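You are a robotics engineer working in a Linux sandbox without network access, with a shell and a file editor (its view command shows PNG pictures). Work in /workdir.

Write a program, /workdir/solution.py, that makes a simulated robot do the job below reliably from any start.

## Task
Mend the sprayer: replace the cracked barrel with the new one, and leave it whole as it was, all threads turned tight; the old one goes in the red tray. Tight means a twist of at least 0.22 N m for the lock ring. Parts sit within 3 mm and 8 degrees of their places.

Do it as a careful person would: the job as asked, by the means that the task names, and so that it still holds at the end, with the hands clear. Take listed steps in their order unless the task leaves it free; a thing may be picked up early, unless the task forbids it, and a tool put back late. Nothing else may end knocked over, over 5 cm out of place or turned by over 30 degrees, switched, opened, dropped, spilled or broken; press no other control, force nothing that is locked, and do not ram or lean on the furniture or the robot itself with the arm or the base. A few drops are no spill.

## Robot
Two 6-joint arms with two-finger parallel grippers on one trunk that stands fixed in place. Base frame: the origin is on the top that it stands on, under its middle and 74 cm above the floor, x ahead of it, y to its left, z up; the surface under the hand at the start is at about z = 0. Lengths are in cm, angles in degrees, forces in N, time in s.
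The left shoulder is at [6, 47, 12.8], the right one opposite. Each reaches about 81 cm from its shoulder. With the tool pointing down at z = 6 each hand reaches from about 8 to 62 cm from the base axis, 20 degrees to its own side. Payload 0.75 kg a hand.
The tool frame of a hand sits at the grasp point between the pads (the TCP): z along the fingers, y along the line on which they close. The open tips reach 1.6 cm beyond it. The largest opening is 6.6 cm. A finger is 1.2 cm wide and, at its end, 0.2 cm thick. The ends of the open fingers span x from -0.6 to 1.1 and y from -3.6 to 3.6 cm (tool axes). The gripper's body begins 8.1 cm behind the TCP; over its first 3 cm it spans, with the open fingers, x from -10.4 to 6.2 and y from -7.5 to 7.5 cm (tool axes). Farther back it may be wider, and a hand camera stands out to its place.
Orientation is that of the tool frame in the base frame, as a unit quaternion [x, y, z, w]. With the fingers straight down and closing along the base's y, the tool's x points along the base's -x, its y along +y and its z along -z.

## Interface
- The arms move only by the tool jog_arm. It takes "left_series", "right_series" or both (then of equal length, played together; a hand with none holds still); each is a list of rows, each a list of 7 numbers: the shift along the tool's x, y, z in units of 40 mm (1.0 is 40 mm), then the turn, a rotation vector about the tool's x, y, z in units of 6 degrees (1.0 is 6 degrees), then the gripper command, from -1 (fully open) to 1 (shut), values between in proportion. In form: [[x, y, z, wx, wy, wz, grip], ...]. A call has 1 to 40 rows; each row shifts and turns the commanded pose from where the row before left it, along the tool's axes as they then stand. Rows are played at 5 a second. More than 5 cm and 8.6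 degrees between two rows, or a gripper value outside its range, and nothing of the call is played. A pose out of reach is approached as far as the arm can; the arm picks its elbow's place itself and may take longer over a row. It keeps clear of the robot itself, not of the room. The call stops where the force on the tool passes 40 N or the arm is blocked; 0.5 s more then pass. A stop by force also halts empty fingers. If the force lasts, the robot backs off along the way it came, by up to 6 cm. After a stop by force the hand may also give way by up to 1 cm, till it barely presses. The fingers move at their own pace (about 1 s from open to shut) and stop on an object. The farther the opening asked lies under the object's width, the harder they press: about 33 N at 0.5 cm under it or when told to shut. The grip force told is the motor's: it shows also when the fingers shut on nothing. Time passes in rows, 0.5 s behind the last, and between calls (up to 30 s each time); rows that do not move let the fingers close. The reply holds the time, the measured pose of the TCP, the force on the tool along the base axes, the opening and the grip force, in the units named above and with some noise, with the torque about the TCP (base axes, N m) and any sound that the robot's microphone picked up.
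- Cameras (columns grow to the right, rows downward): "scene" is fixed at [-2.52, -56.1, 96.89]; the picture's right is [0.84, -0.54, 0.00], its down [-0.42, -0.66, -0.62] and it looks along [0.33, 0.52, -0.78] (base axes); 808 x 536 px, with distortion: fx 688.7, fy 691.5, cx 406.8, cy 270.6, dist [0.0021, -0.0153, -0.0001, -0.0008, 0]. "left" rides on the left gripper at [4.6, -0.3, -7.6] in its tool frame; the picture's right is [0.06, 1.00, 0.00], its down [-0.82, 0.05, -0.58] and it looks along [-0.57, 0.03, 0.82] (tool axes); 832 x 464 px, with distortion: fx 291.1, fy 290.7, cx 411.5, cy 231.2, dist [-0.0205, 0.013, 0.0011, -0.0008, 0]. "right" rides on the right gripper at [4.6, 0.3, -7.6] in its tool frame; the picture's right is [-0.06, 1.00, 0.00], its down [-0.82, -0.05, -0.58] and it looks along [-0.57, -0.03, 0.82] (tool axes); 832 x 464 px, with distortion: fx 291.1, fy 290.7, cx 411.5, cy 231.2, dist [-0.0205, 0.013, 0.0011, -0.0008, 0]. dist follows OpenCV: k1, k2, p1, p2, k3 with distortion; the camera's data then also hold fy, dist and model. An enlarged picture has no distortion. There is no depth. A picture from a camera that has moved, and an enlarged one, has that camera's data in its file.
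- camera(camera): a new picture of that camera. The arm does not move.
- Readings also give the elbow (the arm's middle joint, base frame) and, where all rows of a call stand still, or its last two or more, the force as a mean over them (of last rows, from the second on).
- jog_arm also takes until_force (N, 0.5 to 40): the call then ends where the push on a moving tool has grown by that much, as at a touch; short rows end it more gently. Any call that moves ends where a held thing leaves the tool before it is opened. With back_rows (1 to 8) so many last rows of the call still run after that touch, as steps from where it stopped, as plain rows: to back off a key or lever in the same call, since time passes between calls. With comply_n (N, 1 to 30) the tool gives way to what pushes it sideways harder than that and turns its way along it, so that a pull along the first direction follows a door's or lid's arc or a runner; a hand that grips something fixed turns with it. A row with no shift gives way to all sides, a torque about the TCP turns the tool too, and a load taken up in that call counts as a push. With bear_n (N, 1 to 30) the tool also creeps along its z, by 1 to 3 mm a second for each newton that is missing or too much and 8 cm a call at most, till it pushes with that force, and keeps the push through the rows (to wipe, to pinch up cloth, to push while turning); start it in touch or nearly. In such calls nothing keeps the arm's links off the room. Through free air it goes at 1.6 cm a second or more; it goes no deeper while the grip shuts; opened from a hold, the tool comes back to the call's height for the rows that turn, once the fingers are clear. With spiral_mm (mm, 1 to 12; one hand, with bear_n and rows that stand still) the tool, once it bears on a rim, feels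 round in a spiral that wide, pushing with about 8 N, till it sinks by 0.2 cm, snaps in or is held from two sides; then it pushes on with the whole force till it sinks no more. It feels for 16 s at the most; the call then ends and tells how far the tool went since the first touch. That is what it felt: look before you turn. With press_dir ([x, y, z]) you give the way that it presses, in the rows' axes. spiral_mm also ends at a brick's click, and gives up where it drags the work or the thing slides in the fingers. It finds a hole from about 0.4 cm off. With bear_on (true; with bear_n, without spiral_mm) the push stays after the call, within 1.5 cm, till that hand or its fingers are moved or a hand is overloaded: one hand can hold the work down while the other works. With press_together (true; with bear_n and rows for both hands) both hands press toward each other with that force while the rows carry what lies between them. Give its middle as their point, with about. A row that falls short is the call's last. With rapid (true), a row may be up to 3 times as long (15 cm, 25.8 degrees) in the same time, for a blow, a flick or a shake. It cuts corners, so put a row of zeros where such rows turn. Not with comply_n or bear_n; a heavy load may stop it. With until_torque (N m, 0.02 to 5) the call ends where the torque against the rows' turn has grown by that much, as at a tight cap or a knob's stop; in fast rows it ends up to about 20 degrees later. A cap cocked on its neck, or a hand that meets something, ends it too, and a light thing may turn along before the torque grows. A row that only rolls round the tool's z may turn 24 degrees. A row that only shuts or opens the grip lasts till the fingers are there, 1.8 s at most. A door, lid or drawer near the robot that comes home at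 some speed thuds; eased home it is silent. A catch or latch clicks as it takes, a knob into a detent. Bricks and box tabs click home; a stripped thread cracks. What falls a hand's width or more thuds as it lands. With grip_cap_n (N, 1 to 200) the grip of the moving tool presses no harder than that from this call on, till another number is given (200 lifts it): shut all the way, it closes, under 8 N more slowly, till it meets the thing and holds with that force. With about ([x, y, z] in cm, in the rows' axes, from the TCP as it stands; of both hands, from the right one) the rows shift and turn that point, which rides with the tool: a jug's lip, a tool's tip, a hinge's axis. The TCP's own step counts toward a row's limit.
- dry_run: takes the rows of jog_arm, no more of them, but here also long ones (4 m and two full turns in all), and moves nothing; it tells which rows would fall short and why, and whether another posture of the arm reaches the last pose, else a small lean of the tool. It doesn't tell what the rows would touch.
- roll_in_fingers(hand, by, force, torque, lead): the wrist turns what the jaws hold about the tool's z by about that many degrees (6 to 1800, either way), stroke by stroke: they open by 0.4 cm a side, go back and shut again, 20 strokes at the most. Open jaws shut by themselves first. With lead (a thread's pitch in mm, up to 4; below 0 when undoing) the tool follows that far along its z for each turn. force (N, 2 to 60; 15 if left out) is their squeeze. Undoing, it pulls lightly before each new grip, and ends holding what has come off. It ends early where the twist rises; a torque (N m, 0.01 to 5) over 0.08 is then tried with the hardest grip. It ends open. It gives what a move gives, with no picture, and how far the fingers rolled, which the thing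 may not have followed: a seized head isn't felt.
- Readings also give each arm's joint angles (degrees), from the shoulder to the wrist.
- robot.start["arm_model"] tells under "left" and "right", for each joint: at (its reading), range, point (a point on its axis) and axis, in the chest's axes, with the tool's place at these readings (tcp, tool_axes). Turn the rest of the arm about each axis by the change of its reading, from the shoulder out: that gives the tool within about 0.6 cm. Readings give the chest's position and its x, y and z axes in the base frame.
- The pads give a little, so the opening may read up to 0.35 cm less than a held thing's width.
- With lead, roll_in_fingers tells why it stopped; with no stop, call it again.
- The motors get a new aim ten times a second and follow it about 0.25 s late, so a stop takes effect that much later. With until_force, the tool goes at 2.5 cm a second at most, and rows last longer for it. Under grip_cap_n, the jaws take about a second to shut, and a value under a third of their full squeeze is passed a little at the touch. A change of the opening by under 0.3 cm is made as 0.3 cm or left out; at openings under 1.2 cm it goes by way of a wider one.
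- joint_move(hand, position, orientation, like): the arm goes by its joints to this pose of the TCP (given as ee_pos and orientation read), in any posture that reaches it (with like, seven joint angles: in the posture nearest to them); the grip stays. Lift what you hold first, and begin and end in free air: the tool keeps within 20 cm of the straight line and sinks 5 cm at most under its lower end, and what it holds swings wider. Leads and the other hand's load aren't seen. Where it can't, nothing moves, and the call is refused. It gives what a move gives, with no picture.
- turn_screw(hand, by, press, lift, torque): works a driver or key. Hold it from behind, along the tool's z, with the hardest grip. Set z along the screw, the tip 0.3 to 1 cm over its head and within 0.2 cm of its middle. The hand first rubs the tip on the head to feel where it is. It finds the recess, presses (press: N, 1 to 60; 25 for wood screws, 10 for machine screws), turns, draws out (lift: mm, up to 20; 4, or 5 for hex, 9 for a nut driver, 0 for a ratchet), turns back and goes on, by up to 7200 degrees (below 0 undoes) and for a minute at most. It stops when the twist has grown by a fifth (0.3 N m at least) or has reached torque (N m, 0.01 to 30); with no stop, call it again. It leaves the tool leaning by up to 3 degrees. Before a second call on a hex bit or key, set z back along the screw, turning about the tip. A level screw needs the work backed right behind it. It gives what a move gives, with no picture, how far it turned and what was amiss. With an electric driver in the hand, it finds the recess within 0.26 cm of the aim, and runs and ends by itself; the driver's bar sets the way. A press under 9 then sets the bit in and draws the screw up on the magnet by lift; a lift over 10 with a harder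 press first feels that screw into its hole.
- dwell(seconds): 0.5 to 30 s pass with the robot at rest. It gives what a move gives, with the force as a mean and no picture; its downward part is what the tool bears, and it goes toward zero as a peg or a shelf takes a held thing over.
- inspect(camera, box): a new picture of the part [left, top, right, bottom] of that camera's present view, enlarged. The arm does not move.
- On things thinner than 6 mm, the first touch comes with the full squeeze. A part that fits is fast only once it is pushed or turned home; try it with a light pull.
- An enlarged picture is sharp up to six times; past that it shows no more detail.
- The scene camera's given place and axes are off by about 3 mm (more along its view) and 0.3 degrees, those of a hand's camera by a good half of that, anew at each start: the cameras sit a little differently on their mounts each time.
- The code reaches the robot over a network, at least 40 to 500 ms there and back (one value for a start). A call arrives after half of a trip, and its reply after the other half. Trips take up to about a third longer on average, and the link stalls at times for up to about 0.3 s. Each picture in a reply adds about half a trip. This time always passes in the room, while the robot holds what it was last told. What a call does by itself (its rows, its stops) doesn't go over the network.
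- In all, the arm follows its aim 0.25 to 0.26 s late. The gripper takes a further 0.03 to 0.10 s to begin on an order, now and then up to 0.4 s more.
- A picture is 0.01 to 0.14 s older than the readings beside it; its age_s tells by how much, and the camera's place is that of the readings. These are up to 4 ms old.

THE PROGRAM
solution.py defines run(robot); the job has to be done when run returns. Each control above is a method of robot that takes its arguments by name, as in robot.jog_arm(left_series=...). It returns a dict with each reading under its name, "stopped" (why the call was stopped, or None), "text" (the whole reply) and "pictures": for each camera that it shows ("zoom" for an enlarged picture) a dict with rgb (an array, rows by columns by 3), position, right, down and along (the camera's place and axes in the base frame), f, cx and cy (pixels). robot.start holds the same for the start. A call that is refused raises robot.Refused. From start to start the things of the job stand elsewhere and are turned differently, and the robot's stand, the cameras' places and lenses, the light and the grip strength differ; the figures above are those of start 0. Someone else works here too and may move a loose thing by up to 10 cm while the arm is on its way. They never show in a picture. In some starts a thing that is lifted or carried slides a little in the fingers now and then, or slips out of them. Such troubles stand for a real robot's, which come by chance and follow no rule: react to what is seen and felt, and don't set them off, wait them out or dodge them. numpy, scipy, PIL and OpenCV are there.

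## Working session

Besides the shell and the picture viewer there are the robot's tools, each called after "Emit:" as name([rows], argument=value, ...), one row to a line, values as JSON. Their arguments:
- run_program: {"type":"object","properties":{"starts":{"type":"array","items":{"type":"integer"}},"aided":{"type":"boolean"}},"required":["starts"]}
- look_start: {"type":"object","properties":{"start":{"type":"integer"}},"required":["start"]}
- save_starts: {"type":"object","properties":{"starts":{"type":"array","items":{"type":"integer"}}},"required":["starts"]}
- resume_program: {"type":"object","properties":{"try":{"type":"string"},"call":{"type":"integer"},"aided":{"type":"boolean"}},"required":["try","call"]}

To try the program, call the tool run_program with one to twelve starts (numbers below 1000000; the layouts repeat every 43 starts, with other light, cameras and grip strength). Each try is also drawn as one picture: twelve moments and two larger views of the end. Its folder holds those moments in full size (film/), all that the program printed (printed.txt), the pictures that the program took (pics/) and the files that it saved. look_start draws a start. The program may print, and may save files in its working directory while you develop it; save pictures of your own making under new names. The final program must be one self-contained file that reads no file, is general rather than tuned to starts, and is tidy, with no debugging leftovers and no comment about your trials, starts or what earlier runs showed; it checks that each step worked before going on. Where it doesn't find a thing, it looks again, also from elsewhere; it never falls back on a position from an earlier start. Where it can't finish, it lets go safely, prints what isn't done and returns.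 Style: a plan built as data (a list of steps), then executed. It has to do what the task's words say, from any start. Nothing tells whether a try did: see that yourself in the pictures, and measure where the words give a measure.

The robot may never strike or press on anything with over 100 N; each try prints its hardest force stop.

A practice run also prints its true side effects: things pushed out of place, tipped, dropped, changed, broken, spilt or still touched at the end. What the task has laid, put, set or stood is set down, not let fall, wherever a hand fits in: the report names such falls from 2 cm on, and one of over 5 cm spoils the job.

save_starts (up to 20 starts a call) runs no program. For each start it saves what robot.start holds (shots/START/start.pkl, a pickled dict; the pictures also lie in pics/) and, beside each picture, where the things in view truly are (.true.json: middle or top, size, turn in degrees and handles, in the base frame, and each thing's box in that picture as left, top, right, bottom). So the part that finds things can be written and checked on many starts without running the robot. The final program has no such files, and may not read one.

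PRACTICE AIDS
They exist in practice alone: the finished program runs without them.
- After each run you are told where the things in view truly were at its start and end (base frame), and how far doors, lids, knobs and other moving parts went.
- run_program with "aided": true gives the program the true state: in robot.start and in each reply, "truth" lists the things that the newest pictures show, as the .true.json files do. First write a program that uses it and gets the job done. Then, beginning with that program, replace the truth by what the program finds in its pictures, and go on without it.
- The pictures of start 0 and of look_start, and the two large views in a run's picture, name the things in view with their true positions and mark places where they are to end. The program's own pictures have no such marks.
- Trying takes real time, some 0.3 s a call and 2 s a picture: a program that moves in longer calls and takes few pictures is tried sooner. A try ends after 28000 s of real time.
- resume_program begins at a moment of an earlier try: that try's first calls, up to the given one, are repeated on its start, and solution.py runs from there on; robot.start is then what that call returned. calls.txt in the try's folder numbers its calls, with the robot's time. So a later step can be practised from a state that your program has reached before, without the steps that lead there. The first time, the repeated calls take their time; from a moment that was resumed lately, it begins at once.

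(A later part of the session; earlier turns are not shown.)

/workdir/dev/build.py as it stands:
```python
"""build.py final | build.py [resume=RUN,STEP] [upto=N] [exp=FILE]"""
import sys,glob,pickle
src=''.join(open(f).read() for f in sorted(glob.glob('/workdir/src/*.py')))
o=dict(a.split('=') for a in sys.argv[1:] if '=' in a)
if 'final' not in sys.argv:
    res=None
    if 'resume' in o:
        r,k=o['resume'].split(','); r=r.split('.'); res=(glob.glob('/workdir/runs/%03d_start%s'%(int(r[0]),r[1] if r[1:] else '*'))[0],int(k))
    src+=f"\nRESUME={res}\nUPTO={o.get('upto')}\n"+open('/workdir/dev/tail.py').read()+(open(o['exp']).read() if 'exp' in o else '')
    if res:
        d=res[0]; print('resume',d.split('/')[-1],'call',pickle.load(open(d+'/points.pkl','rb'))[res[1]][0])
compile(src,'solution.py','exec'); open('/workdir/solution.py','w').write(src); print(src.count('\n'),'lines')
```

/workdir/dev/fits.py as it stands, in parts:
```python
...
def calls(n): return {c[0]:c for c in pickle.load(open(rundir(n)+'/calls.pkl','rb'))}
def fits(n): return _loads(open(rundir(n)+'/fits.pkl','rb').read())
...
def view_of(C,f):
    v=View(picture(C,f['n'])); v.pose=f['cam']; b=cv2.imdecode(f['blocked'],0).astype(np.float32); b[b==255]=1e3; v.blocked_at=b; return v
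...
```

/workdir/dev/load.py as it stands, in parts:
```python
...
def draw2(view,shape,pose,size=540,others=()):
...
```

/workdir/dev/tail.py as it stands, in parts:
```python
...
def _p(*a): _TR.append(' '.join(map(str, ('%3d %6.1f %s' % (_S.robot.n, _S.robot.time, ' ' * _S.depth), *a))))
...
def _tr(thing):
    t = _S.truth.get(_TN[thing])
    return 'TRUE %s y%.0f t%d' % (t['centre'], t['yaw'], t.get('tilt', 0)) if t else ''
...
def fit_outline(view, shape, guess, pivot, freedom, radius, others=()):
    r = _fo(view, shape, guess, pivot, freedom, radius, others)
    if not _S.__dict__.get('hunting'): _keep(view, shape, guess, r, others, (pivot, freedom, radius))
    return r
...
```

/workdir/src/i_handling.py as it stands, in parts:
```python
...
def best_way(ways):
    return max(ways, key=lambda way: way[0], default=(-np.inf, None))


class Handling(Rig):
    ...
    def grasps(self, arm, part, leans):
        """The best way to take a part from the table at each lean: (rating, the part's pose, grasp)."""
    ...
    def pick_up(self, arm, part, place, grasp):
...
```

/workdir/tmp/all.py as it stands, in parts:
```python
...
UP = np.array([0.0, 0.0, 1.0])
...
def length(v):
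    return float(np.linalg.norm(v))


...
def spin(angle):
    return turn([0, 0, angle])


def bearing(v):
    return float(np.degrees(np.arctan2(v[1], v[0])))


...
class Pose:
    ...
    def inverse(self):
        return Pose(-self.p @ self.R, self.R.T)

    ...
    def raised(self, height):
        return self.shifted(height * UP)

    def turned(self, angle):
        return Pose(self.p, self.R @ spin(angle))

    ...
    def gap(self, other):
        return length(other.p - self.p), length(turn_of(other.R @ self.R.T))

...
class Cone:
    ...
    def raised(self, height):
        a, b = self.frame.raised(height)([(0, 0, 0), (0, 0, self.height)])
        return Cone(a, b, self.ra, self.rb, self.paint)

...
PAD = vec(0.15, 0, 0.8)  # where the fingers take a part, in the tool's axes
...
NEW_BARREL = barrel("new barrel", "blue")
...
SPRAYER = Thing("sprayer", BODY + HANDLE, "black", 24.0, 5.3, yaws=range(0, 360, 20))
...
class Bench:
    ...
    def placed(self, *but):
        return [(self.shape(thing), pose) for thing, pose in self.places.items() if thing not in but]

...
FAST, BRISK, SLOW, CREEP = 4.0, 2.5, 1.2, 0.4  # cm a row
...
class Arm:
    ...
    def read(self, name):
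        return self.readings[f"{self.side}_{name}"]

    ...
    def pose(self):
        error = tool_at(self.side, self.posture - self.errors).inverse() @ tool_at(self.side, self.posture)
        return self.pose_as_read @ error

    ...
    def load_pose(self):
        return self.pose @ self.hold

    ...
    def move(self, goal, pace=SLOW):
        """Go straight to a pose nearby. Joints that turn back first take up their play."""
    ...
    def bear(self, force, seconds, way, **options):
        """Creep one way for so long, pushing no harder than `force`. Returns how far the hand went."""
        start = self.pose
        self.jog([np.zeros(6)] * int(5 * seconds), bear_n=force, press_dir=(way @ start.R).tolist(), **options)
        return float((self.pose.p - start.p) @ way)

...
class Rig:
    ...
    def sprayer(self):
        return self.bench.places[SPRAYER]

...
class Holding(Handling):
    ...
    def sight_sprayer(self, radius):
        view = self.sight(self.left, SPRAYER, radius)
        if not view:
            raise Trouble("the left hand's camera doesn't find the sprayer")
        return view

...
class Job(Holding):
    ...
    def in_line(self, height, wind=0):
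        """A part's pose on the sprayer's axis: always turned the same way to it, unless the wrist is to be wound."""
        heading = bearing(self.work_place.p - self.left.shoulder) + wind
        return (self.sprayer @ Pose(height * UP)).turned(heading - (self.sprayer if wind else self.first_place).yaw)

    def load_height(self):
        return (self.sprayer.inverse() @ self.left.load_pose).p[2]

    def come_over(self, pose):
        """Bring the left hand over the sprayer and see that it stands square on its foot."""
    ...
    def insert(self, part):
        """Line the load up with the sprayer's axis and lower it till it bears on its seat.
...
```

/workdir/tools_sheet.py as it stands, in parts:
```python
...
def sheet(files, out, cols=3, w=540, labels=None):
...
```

```bash
cd /workdir; cat runs/019_start4/printed.txt | tail -20; cut -c1-200 runs/019_start4/trace.txt | tail -50
```

```text
255  398.4  @@   step 15.05 foot [0.29 0.01] h 15.19 tilt [ 0.07 -0.09] F [14.79  1.02  7.4 ]
256  399.8  @@   step 14.60 foot [0.25 0.02] h 14.66 tilt [-0.01 -0.15] F [11.85  0.08  7.4 ]
257  401.2  @@   step 14.15 foot [0.33 0.02] h 14.31 tilt [-0.34 -0.13] F [11.69  0.31  9.8 ]
258  402.9  @@   step 13.70 foot [ 0.41 -0.01] h 14.30 tilt [-0.74 -0.03] F [ 0.43  1.14 12.7 ]
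258  402.9  @@   STUCK foot [ 0.41 -0.01] h 14.30 tilt [-0.74 -0.03] F [ 0.43  1.14 12.7 ]
259  402.9  locate sprayer q0.95 s0.57 [13.4   6.09  7.81] y-66.2 t0.2 TRUE [13.8, 6.6, 7.9] y-67 t0
259  402.9  hold q0.73 s0.76 /10 foot [-0.29  0.5  11.32] axis [  3.6   -2.95 -57.11] mid [13.6   5.83 19.67] TRUE [13.8, 6.6, 19.8] y-29 t1 h 14.47
266  410.2  locate sprayer q0.95 s0.56 [13.48  6.11  7.85] y-66.3 t0.6 TRUE [13.8, 6.6, 7.9] y-67 t0
266  410.2  hold q0.63 s0.88 /10 foot [-0.85  0.47 11.21] axis [  6.74  -2.79 -56.83] mid [13.39  6.27 22.86] TRUE [13.6, 7.2, 23.0] y-28 t5 h 17.62
271  416.1  @@ start (-0.3, 0) foot [-0.25 -0.05] h 16.50 tilt [ 0.31 -0.04] F [11.08  0.33  2.8 ]
272  417.5  @@   step 15.95 foot [-0.32  0.09] h 15.95 tilt [ 0.73 -0.15] F [17.14 -0.47  6.8 ]
273  418.9  @@   step 15.50 foot [-0.32  0.07] h 15.70 tilt [ 0.55 -0.13] F [16.28  1.33 10.5 ]
274  420.3  @@   step 15.05 foot [-0.3  -0.01] h 15.70 tilt [-0.26 -0.09] F [11.59  0.84 13.2 ]
274  420.3  @@   STUCK foot [-0.3  -0.01] h 15.70 tilt [-0.26 -0.09] F [11.59  0.84 13.2 ]
275  420.3  locate sprayer q0.92 s0.62 [13.51  6.13  7.86] y-66.4 t0.4 TRUE [13.8, 6.6, 7.9] y-66 t0
275  420.3  hold q0.62 s0.91 /10 foot [ 0.28  0.18 11.48] axis [ -0.05  -0.8  -57.29] mid [13.09  6.92 20.78] TRUE [13.5, 7.4, 21.1] y-29 t7 h 15.57
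282  427.9  locate sprayer q0.97 s0.58 [13.45  6.11  7.8 ] y-66.3 t0.2 TRUE [13.8, 6.6, 7.9] y-66 t0
282  427.9  hold q0.69 s0.90 /10 foot [ 0.39  0.09 11.51] axis [ -0.68  -0.24 -57.3 ] mid [13.72  6.35 22.65] TRUE [14.2, 6.9, 23.0] y-29 t0 h 17.45
287  433.5  @@ start (0, 0.3) foot [-0.05  0.26] h 16.29 tilt [ 0.01 -0.28] F [12.47  0.16  6.1 ]
288  434.7  @@   step 15.95 foot [0.01 0.26] h 16.14 tilt [ 0.01 -0.11] F [10.35 -0.24  5.7 ]
289  436.0  @@   step 15.50 foot [-0.06  0.33] h 15.30 tilt [ 0.25 -0.19] F [14.67 -0.59  7.1 ]
290  437.2  @@   step 15.05 foot [-0.    0.28] h 15.16 tilt [ 0.09 -0.34] F [13.79 -1.94  7.8 ]
291  438.6  @@   step 14.60 foot [0.   0.17] h 14.42 tilt [ 0.34 -0.1 ] F [15.41 -1.45  5.8 ]
292  439.8  @@   step 14.15 foot [0.01 0.18] h 14.30 tilt [-0.15 -0.08] F [13.81 -1.84  7.3 ]
293  441.1  @@   step 13.70 foot [0.07 0.19] h 14.28 tilt [-0.96 -0.04] F [11.59 -1.71 12.  ]
293  441.1  @@   STUCK foot [0.07 0.19] h 14.28 tilt [-0.96 -0.04] F [11.59 -1.71 12.  ]
294  441.1  locate sprayer q0.94 s0.57 [13.5   6.08  7.83] y-66.4 t0.1 TRUE [13.9, 6.6, 7.9] y-67 t0
294  441.1  hold q0.68 s0.76 /10 foot [ 0.37  0.07 11.45] axis [ -0.69  -0.2  -57.3 ] mid [13.54  6.23 19.54] TRUE [14.0, 6.8, 19.8] y-29 t1 h 14.31
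301  448.6  locate sprayer q0.98 s0.59 [13.75  6.07  7.73] y-66.6 t0.2 TRUE [14.1, 6.6, 7.9] y-67 t0
301  448.6  hold q0.64 s0.91 /10 foot [ 0.34  0.16 11.49] axis [ -0.54  -0.67 -57.29] mid [13.28  6.27 22.73] TRUE [13.7, 6.8, 23.0] y-29 t0 h 17.60
302  450.4  @@ start (0, -0.3) foot [ 0.05 -0.29] h 16.31 tilt [ 0.09 -0.08] F [14.2 -0.9  7.4]
303  451.6  @@   step 15.95 foot [ 0.1  -0.34] h 15.90 tilt [0.17 0.  ] F [14.9   0.08  8.1 ]
304  452.8  @@   step 15.50 foot [ 0.04 -0.3 ] h 15.42 tilt [0.34 0.  ] F [14.43 -0.24  6.8 ]
305  454.0  @@   step 15.05 foot [-0.01 -0.14] h 15.23 tilt [ 0.25 -0.07] F [14.71 -0.39  7.9 ]
306  455.3  @@   step 14.60 foot [-0.01 -0.09] h 14.82 tilt [ 0.16 -0.14] F [8.22 1.31 3.5 ]
307  456.7  @@   step 14.15 foot [ 0.07 -0.12] h 14.37 tilt [-0.16  0.04] F [10.26  1.31 11.5 ]
308  458.1  @@   step 13.70 foot [ 0.13 -0.14] h 14.37 tilt [-1.06  0.  ] F [ 8.79  2.12 14.9 ]
308  458.1  @@   STUCK foot [ 0.13 -0.14] h 14.37 tilt [-1.06  0.  ] F [ 8.79  2.12 14.9 ]
309  458.1  locate sprayer q0.92 s0.57 [13.66  6.06  7.77] y-66.4 t0.5 TRUE [14.1, 6.6, 7.9] y-67 t0
309  458.1  hold q0.72 s0.77 /10 foot [-0.14  0.52 11.36] axis [  2.61  -2.95 -57.16] mid [13.78  5.96 19.62] TRUE [14.0, 6.7, 19.8] y-30 t1 h 14.46
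313  462.3  locate sprayer q0.97 s0.56 [13.13  6.11  7.8 ] y-65.5 t0.4 TRUE [13.5, 6.6, 7.9] y-66 t0
313  462.3  hold q0.69 s0.88 /10 foot [-1.12  0.65 11.12] axis [  8.52  -3.76 -56.54] mid [13.66  5.73 22.75] TRUE [13.8, 6.7, 22.8] y-29 t3 h 17.58
315  465.1  @@ start (0, 0) foot [0.01 0.02] h 16.50 tilt [-0.09 -0.39] F [-6.86  0.35 -2.3 ]
316  466.7  @@   step 15.95 foot [-0.04 -0.01] h 15.97 tilt [ 0.32 -0.31] F [10.47  0.86  6.5 ]
317  467.9  @@   step 15.50 foot [ 0.04 -0.07] h 15.71 tilt [-0.1 -0.2] F [14.69  0.53 11.7 ]
318  469.2  @@   step 15.05 foot [ 0.02 -0.03] h 15.73 tilt [-1.   -0.56] F [10.85  0.69 17.1 ]
318  469.2  @@   STUCK foot [ 0.02 -0.03] h 15.73 tilt [-1.   -0.56] F [10.85  0.69 17.1 ]
319  469.2  locate sprayer q0.94 s0.63 [13.18  6.11  7.78] y-65.3 t0.7 TRUE [13.5, 6.6, 7.9] y-66 t0
319  469.2  hold q0.64 s0.90 /10 foot [ 0.13  0.07 11.45] axis [  0.87  -0.24 -57.29] mid [12.51  6.72 20.76] TRUE [13.0, 7.2, 21.1] y-28 t7 h 15.63
320  471.3  END real 598 s cpu 14 s
```

```bash
cd /workdir; grep -E '@@|hold' runs/019_start4/trace.txt | cut -c1-170 | head -66; cd dev; cat > /tmp/v1.py <<'E'
import sys; sys.path.insert(0,'/workdir/dev')
from fits import *
ims=[];labels=[]
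n='19.4'; C=calls(n); FF=fits(n)
for k in (259,266,275,294,313,319):
    F=[f for f in FF if f['n']==k and len(f['shape'])<10]
    f=max(F,key=lambda f:f['fit'].merit-0.04*(f is not F[0]))
    v=view_of(C,f)
    ims.append(draw2(v,f['shape'],f['fit'].pose,size=600,others=f['others'])); labels.append('%s %d'%(n,k))
sheet(ims,'/workdir/tmp/a.png',3,600,labels)
E
python3 /tmp/v1.py
```

```text
172  303.3  hold q0.69 s0.90 /10 foot [ 0.4   0.06 11.47] axis [ -0.69  -0.17 -57.3 ] mid [13.88  6.2  21.97] TRUE [14.3, 6.7, 22.2] y-31 t0 h 16.78
177  309.9  @@ start (0, 0) foot [0.17 0.03] h 16.30 tilt [-0.03 -0.07] F [11.9  -0.65  4.8 ]
178  311.1  @@   step 15.95 foot [-0.24  0.02] h 15.73 tilt [ 0.44 -0.41] F [16.1  -0.06  7.1 ]
179  312.2  @@   step 15.50 foot [-0.   -0.02] h 15.51 tilt [ 0.12 -0.23] F [15.36  0.29  6.1 ]
180  313.4  @@   step 15.05 foot [0.02 0.  ] h 15.12 tilt [-0.13 -0.28] F [15.16  0.33  6.1 ]
181  314.6  @@   step 14.60 foot [0.03 0.11] h 14.96 tilt [-0.21 -0.52] F [10.92  0.06  6.8 ]
181  314.6  @@   STUCK foot [0.03 0.11] h 14.96 tilt [-0.21 -0.52] F [10.92  0.06  6.8 ]
182  314.6  hold q0.69 s0.81 /10 foot [ 0.53 -0.03 11.48] axis [ -1.66   0.34 -57.27] mid [13.82  6.27 20.14] TRUE [14.3, 6.8, 20.4] y-31 t1 h 14.95
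185  317.6  hold q0.66 s0.91 /10 foot [ 0.38  0.08 11.49] axis [ -0.69  -0.38 -57.29] mid [13.83  6.02 22.65] TRUE [14.3, 6.6, 23.0] y-31 t1 h 17.48
190  323.0  @@ start (0.15, 0) foot [0.08 0.06] h 16.33 tilt [ 0.38 -0.38] F [3.8  0.16 1.1 ]
191  324.1  @@   step 15.95 foot [0.24 0.09] h 16.02 tilt [ 0.14 -0.44] F [13.63 -1.2   6.3 ]
192  325.3  @@   step 15.50 foot [ 0.18 -0.16] h 15.30 tilt [-0.    0.06] F [16.02 -0.45  6.8 ]
193  326.5  @@   step 15.05 foot [0.06 0.05] h 15.13 tilt [ 0.15 -0.11] F [14.28 -0.51  5.9 ]
194  327.9  @@   step 14.60 foot [0.06 0.06] h 14.57 tilt [ 0.3  -0.43] F [14.32 -0.31  6.7 ]
195  329.1  @@   step 14.15 foot [0.19 0.05] h 14.33 tilt [-0.43 -0.3 ] F [13.06 -0.47  8.8 ]
196  330.8  @@   step 13.70 foot [0.46 0.05] h 14.27 tilt [-0.91 -0.11] F [ 5.02 -0.9  17.2 ]
196  330.8  @@   STUCK foot [0.46 0.05] h 14.27 tilt [-0.91 -0.11] F [ 5.02 -0.9  17.2 ]
197  330.8  hold q0.68 s0.78 /10 foot [ 0.6   0.1  11.42] axis [ -1.65  -0.53 -57.27] mid [13.88  6.02 19.51] TRUE [14.3, 6.6, 19.8] y-31 t1 h 14.35
201  335.0  hold q0.67 s0.91 /10 foot [ 0.42  0.05 11.52] axis [ -1.05  -0.15 -57.29] mid [13.79  6.25 22.53] TRUE [14.2, 6.8, 22.9] y-31 t1 h 17.31
203  337.9  @@ start (-0.15, 0) foot [-0.13  0.  ] h 16.55 tilt [-0.15 -0.16] F [-12.49   0.25  -8.  ]
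204  339.5  @@   step 15.95 foot [-0.25 -0.06] h 15.83 tilt [ 0.57 -0.28] F [0.  0.  4.6]
205  341.1  @@   step 15.50 foot [-0.07  0.05] h 15.26 tilt [ 0.49 -0.18] F [13.61  0.24  5.9 ]
206  342.2  @@   step 15.05 foot [-0.13 -0.02] h 15.14 tilt [-0.31 -0.13] F [16.12 -0.98  7.3 ]
207  343.8  @@   step 14.60 foot [-0.12  0.  ] h 14.82 tilt [-0.32 -0.13] F [2.51 0.31 4.2 ]
208  345.2  @@   step 14.15 foot [-0.14  0.02] h 14.26 tilt [ 0.17 -0.15] F [1.39 0.33 4.4 ]
209  346.8  @@   step 13.70 foot [-0.18 -0.02] h 14.23 tilt [-0.32 -0.12] F [11.65  0.12 12.  ]
209  346.8  @@   STUCK foot [-0.18 -0.02] h 14.23 tilt [-0.32 -0.12] F [11.65  0.12 12.  ]
210  346.8  hold q0.72 s0.76 /10 foot [-0.18  0.42 11.37] axis [  2.76  -2.34 -57.19] mid [13.78  6.24 19.59] TRUE [14.0, 7.0, 19.8] y-31 t1 h 14.43
216  352.3  hold q0.67 s0.90 /10 foot [ 0.09  0.09 11.53] axis [  0.76  -0.27 -57.29] mid [13.5   6.34 22.25] TRUE [14.0, 6.8, 22.6] y-31 t2 h 17.07
220  357.0  @@ start (0, 0.15) foot [0.01 0.1 ] h 16.29 tilt [ 0.11 -0.58] F [11.94  0.06  5.1 ]
221  358.2  @@   step 15.95 foot [-0.06  0.28] h 15.80 tilt [ 0.27 -0.59] F [15.61 -0.98  7.3 ]
222  359.3  @@   step 15.50 foot [-0.04  0.28] h 15.45 tilt [ 0.26 -0.58] F [16.16 -0.78  6.8 ]
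223  360.5  @@   step 15.05 foot [0.07 0.1 ] h 15.07 tilt [-0.21 -0.38] F [15.16  0.84  6.8 ]
224  361.7  @@   step 14.60 foot [0.01 0.09] h 14.76 tilt [-0.23 -0.86] F [14.14  0.33  6.5 ]
225  363.1  @@   step 14.15 foot [-0.02  0.18] h 14.30 tilt [-0.14 -0.62] F [16.08 -0.16  8.8 ]
226  364.4  @@   step 13.70 foot [0.06 0.21] h 14.30 tilt [-0.71 -0.67] F [10.   -0.47 12.6 ]
226  364.4  @@   STUCK foot [0.06 0.21] h 14.30 tilt [-0.71 -0.67] F [10.   -0.47 12.6 ]
227  364.4  hold q0.73 s0.75 /10 foot [-0.36  0.39 11.36] axis [  3.94  -2.33 -57.12] mid [13.73  6.17 19.63] TRUE [14.0, 6.9, 19.8] y-30 t1 h 14.47
234  372.1  hold q0.65 s0.90 /10 foot [-0.03  0.21 11.32] axis [  2.24  -1.12 -57.25] mid [13.11  6.45 22.72] TRUE [13.5, 6.9, 22.9] y-30 t2 h 17.54
236  374.7  @@ start (0, -0.15) foot [ 0.04 -0.17] h 16.38 tilt [-0.17 -0.09] F [15.41  0.08  7.8 ]
237  376.1  @@   step 15.95 foot [-0.07 -0.07] h 16.08 tilt [ 0.13 -0.26] F [15.67 -0.69  6.2 ]
238  377.5  @@   step 15.50 foot [ 0.01 -0.02] h 15.45 tilt [ 0.22 -0.17] F [15.92  0.08  7.2 ]
239  378.8  @@   step 15.05 foot [-0.   -0.13] h 15.30 tilt [-0.42 -0.14] F [13.71  0.22  8.7 ]
240  380.6  @@   step 14.60 foot [-0.05 -0.06] h 14.65 tilt [0.06 0.17] F [1.39 0.84 4.5 ]
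241  382.0  @@   step 14.15 foot [ 0.03 -0.03] h 14.48 tilt [-0.03 -0.07] F [ 8.06  1.04 15.1 ]
242  383.8  @@   step 13.70 foot [ 0.1  -0.04] h 14.44 tilt [-1.25 -0.25] F [ 7.96  2.08 16.2 ]
242  383.8  @@   STUCK foot [ 0.1  -0.04] h 14.44 tilt [-1.25 -0.25] F [ 7.96  2.08 16.2 ]
243  383.8  hold q0.67 s0.77 /10 foot [ 0.21  0.01 11.59] axis [  0.07   0.3  -57.3 ] mid [13.41  6.31 19.36] TRUE [13.9, 6.8, 19.8] y-29 t1 h 14.17
250  391.7  hold q0.74 s0.90 /10 foot [-0.01  0.1  11.51] axis [  1.5   -0.33 -57.28] mid [13.43  5.89 22.93] TRUE [13.9, 6.4, 23.2] y-29 t2 h 17.73
252  394.5  @@ start (0.3, 0) foot [ 0.34 -0.  ] h 16.30 tilt [0.08 0.05] F [-0.29  0.06  2.9 ]
253  396.1  @@   step 15.95 foot [0.27 0.02] h 15.98 tilt [ 0.39 -0.12] F [12.39 -0.75  6.8 ]
254  397.3  @@   step 15.50 foot [ 0.29 -0.01] h 15.28 tilt [ 0.55 -0.11] F [15.63 -0.37  7.7 ]
255  398.4  @@   step 15.05 foot [0.29 0.01] h 15.19 tilt [ 0.07 -0.09] F [14.79  1.02  7.4 ]
256  399.8  @@   step 14.60 foot [0.25 0.02] h 14.66 tilt [-0.01 -0.15] F [11.85  0.08  7.4 ]
257  401.2  @@   step 14.15 foot [0.33 0.02] h 14.31 tilt [-0.34 -0.13] F [11.69  0.31  9.8 ]
258  402.9  @@   step 13.70 foot [ 0.41 -0.01] h 14.30 tilt [-0.74 -0.03] F [ 0.43  1.14 12.7 ]
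258  402.9  @@   STUCK foot [ 0.41 -0.01] h 14.30 tilt [-0.74 -0.03] F [ 0.43  1.14 12.7 ]
259  402.9  hold q0.73 s0.76 /10 foot [-0.29  0.5  11.32] axis [  3.6   -2.95 -57.11] mid [13.6   5.83 19.67] TRUE [13.8, 6.6, 19.8] y-29 t1 h 14.47
266  410.2  hold q0.63 s0.88 /10 foot [-0.85  0.47 11.21] axis [  6.74  -2.79 -56.83] mid [13.39  6.27 22.86] TRUE [13.6, 7.2, 23.0] y-28 t5 h 17.62
271  416.1  @@ start (-0.3, 0) foot [-0.25 -0.05] h 16.50 tilt [ 0.31 -0.04] F [11.08  0.33  2.8 ]
272  417.5  @@   step 15.95 foot [-0.32  0.09] h 15.95 tilt [ 0.73 -0.15] F [17.14 -0.47  6.8 ]
273  418.9  @@   step 15.50 foot [-0.32  0.07] h 15.70 tilt [ 0.55 -0.13] F [16.28  1.33 10.5 ]
274  420.3  @@   step 15.05 foot [-0.3  -0.01] h 15.70 tilt [-0.26 -0.09] F [11.59  0.84 13.2 ]
274  420.3  @@   STUCK foot [-0.3  -0.01] h 15.70 tilt [-0.26 -0.09] F [11.59  0.84 13.2 ]
275  420.3  hold q0.62 s0.91 /10 foot [ 0.28  0.18 11.48] axis [ -0.05  -0.8  -57.29] mid [13.09  6.92 20.78] TRUE [13.5, 7.4, 21.1] y-29 t7 h 15.57
282  427.9  hold q0.69 s0.90 /10 foot [ 0.39  0.09 11.51] axis [ -0.68  -0.24 -57.3 ] mid [13.72  6.35 22.65] TRUE [14.2, 6.9, 23.0] y-29 t0 h 17.45
```

View /workdir/tmp/a.png

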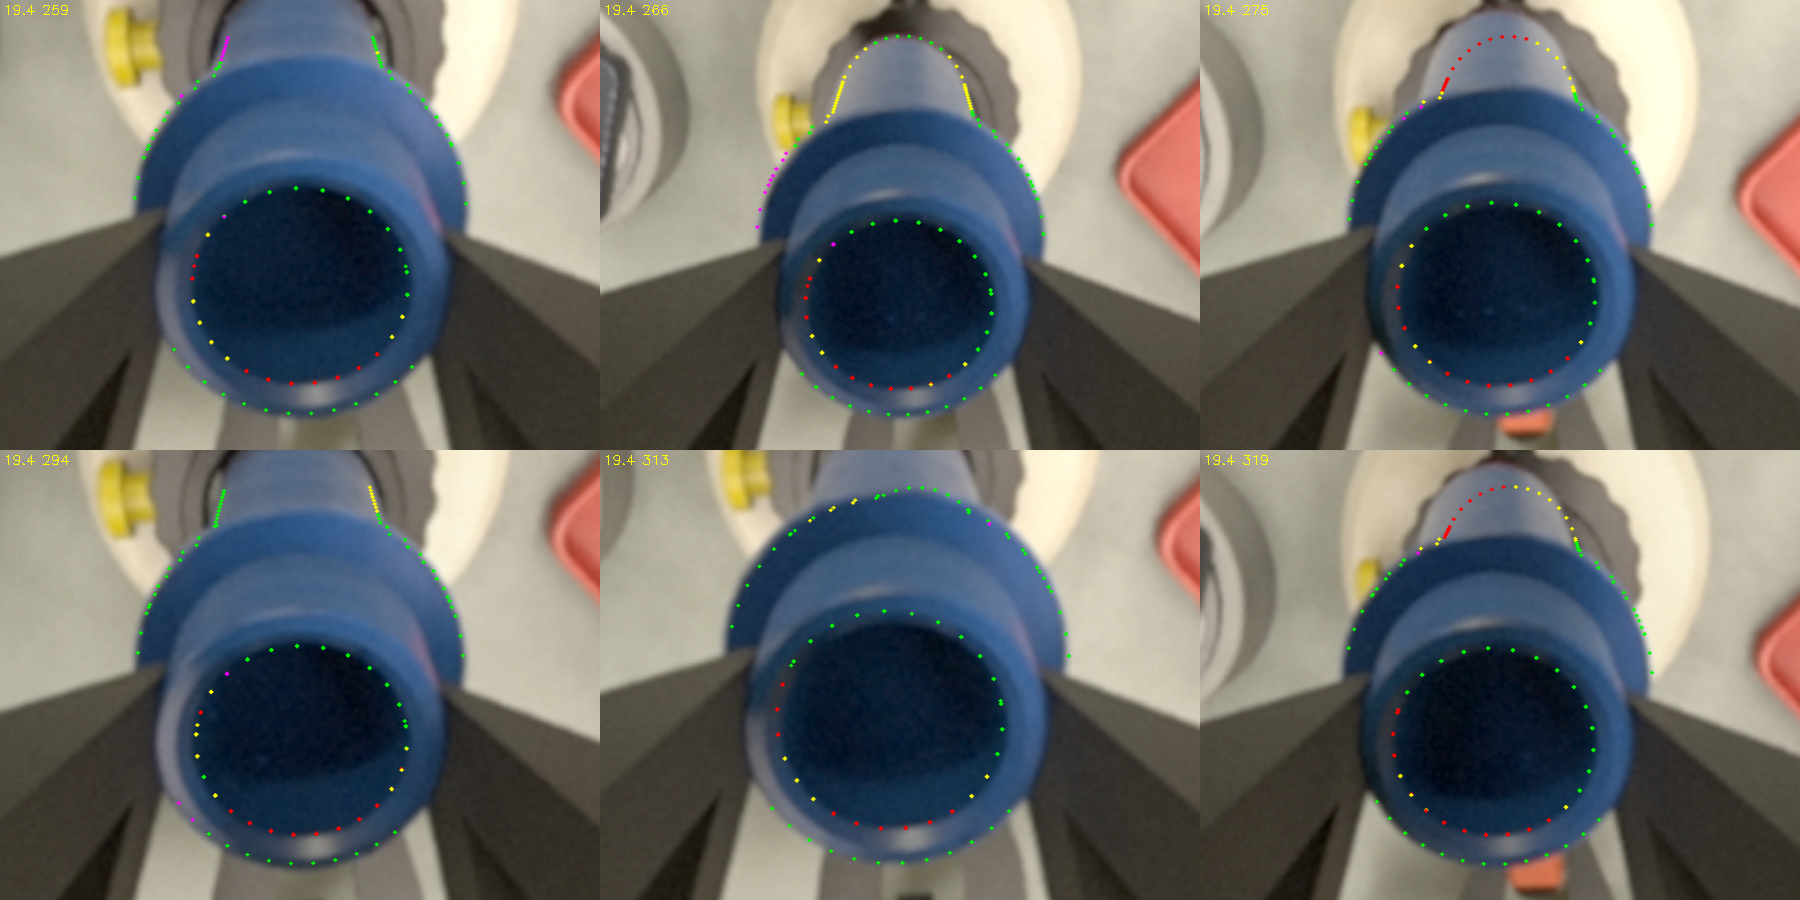

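```bash
cd /workdir/dev; cat > x20.py <<'E'

def experiment(job):
    arm, part = job.left, NEW_BARREL
    rating, *way = best_way(job.grasps(arm, part, [0]))
    job.pick_up(arm, part, *way)
    hd = spin(bearing(job.work_place.p - arm.shoulder))
    def goal(h, t): return job.in_line(h).turned(t) @ arm.hold.inverse()
    def state(tag):
        P = arm.load_pose; rel = P.p - job.sprayer(15.8 * UP)
        _p('@@', tag, 'foot', (rel @ hd)[:2], 'h %.2f' % job.load_height(), 'tilt', (P.axis @ hd)[:2] * 57.3, 'F', np.array(arm.read('contact_force')) @ hd, 'yaw %.1f tw %.2f' % (P.yaw, arm.twist))
    def line_up(h, t):
        for _ in range(5):
            g = goal(h, t); e = (g @ arm.hold).p - arm.load_pose.p
            if length(e[:2]) < 0.08 and abs(e[2]) < 0.3 and arm.pose.gap(g)[1] < 0.7: break
            arm.move(g)
    job.come_over(goal(part.mouth + 2.5, 0))
    line_up(part.mouth + 1.6, 0)
    view = job.sight_sprayer(0.8)
    fit = fit_outline(view, part.shape, arm.load_pose, arm.pose(PAD), (0.3, 0.35, 4, 0.1), 0.8, job.bench.placed())
    arm.hold = arm.pose.inverse() @ fit.pose
    for t in range(0, 42, 2):
        line_up(part.mouth + 0.6, t); state('start %s' % t)
        arm.move(arm.pose.raised(-0.35)); arm.bear(4.0, 2.2, -UP); state('  end')
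        job.view(arm); _p('@@  ', _tr(part), _tr(SPRAYER))
        arm.move(goal(part.mouth + 1.2, t), CREEP)
E
python3 build.py resume=18.4,8 upto=8 exp=x20.py
```

```text
resume 018_start4 call 152
1913 lines
```

Emit:
resume_program(try="018_start4", call=152, aided=true)

```text
start 4: the program ran to its end; ended at 495 s after 155 calls; force stops 0; side effects: hs barrel is still touched; hs tank is still touched; picture: runs/020_start4/film.png
truly, at the start (base frame, cm): hand sprayer middle [23.2, -13.6, 7.9], turned -69.0 degrees; barrel middle [37.1, -16.9, 5.3], turned -42.0 degrees; dosing cup middle [23.1, -13.5, 18.5], turned -69.0 degrees; lock ring middle [23.1, -13.5, 15.9], turned -69.0 degrees; scrap top [31.7, 7.3, 0.4], turned -112.0 degrees; trap funnel middle [27.9, -50.0, 2.2], turned -90.0 degrees; trap roof middle [43.4, -50.0, 0.9], turned -90.0 degrees; trap bucket middle [34.4, -65.0, 4.3], turned -90.0 degrees
truly, at the end (base frame, cm): hand sprayer middle [14.2, 6.7, 7.9], turned -67.0 degrees; barrel middle [14.3, 6.8, 22.2], turned 9.0 degrees; pump plunger middle [33.9, 31.9, 4.5], turned -20.0 degrees; dosing cup middle [36.1, 19.7, 2.1], turned -51.0 degrees; lock ring middle [25.9, 33.3, 1.3], turned 29.0 degrees; cracked barrel middle [31.7, 7.3, 5.7], turned -42.0 degrees; scrap top [31.7, 7.3, 0.4], turned -112.0 degrees; red tray middle [31.7, 7.3, 1.2], turned -112.0 degrees; leaflet middle [59.3, -11.5, 13.3], turned -90.0 degrees
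```

```bash
cd /workdir; cat runs/020_start4/printed.txt | tail; grep -E '@@' runs/020_start4/trace.txt | grep -v start | cut -c12-170 | paste - - | sed 's/@@//g; s/  */ /g'
```

```text
 end foot [0.12 0.02] h 14.38 tilt [-0.55 -0.33] F [10.98 -0.16 9.4 ] yaw -75.4 tw -0.00	 TRUE [14.2, 6.8, 19.8] y-30 t1 TRUE [14.3, 6.7, 7.9] y-68 t0
 end foot [-0.03 -0.03] h 14.41 tilt [-0.78 -0.55] F [11.49 -0.67 8.6 ] yaw -73.7 tw -0.05	 TRUE [14.1, 6.9, 19.8] y-29 t1 TRUE [14.1, 6.7, 7.9] y-67 t0
 end foot [ 0.02 -0.03] h 14.43 tilt [ 0.06 -0.39] F [10.35 -0.75 8.2 ] yaw -71.4 tw 0.03	 TRUE [14.2, 6.8, 19.8] y-27 t0 TRUE [14.1, 6.7, 7.9] y-67 t0
 end foot [-0.06 -0.08] h 15.16 tilt [-0.57 -0.37] F [13.06 -1.49 9.2 ] yaw -69.2 tw 0.01	 TRUE [14.1, 6.9, 20.6] y-24 t1 TRUE [14.2, 6.7, 7.9] y-67 t0
 end foot [ 0.11 -0.05] h 15.15 tilt [-0.16 -0.44] F [11.63 -0.49 9.2 ] yaw -67.7 tw -0.01	 TRUE [14.2, 6.7, 20.6] y-23 t0 TRUE [14.1, 6.7, 7.9] y-67 t0
 end foot [ 0.04 -0.1 ] h 15.15 tilt [-0.56 -0.19] F [12.51 -1.69 10.5 ] yaw -65.5 tw -0.02	 TRUE [14.1, 6.8, 20.6] y-21 t1 TRUE [14.1, 6.7, 7.9] y-67 t0
 end foot [-0. -0.14] h 14.43 tilt [-0.23 0.01] F [11.67 -1.31 10.2 ] yaw -63.7 tw 0.00	 TRUE [14.1, 6.8, 19.8] y-19 t1 TRUE [14.1, 6.7, 7.9] y-67 t0
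 end foot [ 0.12 -0.07] h 14.41 tilt [-0.52 -0.32] F [12.24 -0.51 10.5 ] yaw -61.7 tw -0.01	 TRUE [14.2, 6.8, 19.8] y-17 t1 TRUE [14.2, 6.6, 7.9] y-67 t0
 end foot [ 0.02 -0.1 ] h 14.41 tilt [-0.68 -0.16] F [12.2 -0.2 9.6] yaw -59.4 tw -0.00	 TRUE [14.1, 6.9, 19.8] y-15 t1 TRUE [14.2, 6.7, 7.9] y-67 t0
 end foot [-0.08 -0.19] h 14.14 tilt [-0.44 -0.05] F [15.26 -1.22 8.2 ] yaw -58.1 tw 0.03	 TRUE [14.1, 6.9, 19.5] y-13 t1 TRUE [14.1, 6.7, 7.9] y-67 t0
 end foot [-0.06 -0.17] h 13.71 tilt [ 0.42 -0.26] F [15.87 -0.73 5.1 ] yaw -55.9 tw -0.03	 TRUE [14.1, 6.8, 19.1] y-11 t1 TRUE [14.2, 6.7, 7.9] y-67 t0
 end foot [-0.02 -0.13] h 13.42 tilt [ 0.46 -0.39] F [15.61 -2. 6.7 ] yaw -53.4 tw -0.02	 TRUE [14.1, 6.7, 18.8] y-9 t1 TRUE [14.2, 6.7, 7.9] y-67 t0
 end foot [-0.06 -0.14] h 13.27 tilt [ 0.42 -0.05] F [15.36 -0.73 4.8 ] yaw -51.5 tw 0.01	 TRUE [14.1, 6.8, 18.7] y-7 t1 TRUE [14.2, 6.6, 7.9] y-67 t0
 end foot [ 0.03 -0.08] h 13.46 tilt [ 0.32 -0.38] F [15.45 0.27 5.8 ] yaw -49.2 tw -0.01	 TRUE [14.1, 6.7, 18.9] y-5 t1 TRUE [14.2, 6.6, 7.9] y-67 t0
 end foot [-0.08 -0.16] h 13.68 tilt [ 0.25 -0.71] F [15.16 -0.69 5. ] yaw -47.6 tw -0.02	 TRUE [14.0, 6.8, 19.1] y-3 t1 TRUE [14.2, 6.6, 7.9] y-67 t0
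 end foot [ 0.01 -0.08] h 14.37 tilt [-0.36 -0.17] F [12.32 -1.14 10.4 ] yaw -45.6 tw 0.06	 TRUE [14.2, 6.8, 19.8] y-1 t1 TRUE [14.2, 6.7, 7.9] y-67 t0
 end foot [-0.03 -0.11] h 14.37 tilt [-0.29 -0.06] F [12.53 -1.08 10. ] yaw -43.7 tw -0.01	 TRUE [14.1, 6.8, 19.8] y1 t1 TRUE [14.2, 6.6, 7.9] y-67 t0
 end foot [ 0.05 -0.06] h 14.40 tilt [-0.16 -0.53] F [13.08 -1.9 10.4 ] yaw -41.7 tw -0.01	 TRUE [14.1, 6.8, 19.8] y3 t1 TRUE [14.2, 6.7, 7.9] y-67 t0
 end foot [ 0.02 -0.08] h 15.10 tilt [-0.43 -0.11] F [12.47 -1.37 9.7 ] yaw -39.6 tw 0.05	 TRUE [14.1, 6.8, 20.5] y5 t1 TRUE [14.2, 6.7, 7.9] y-67 t0
 end foot [ 0.02 -0.01] h 15.13 tilt [-0.58 -0.15] F [13.28 -1.43 10.2 ] yaw -37.6 tw 0.06	 TRUE [14.2, 6.8, 20.5] y7 t1 TRUE [14.2, 6.7, 7.9] y-68 t0
 end foot [-0.02 -0.14] h 15.14 tilt [-0.15 -0.12] F [13.43 -1.67 10. ] yaw -35.7 tw -0.02	 TRUE [14.0, 6.8, 20.5] y9 t1 TRUE [14.2, 6.7, 7.9] y-67 t0
```

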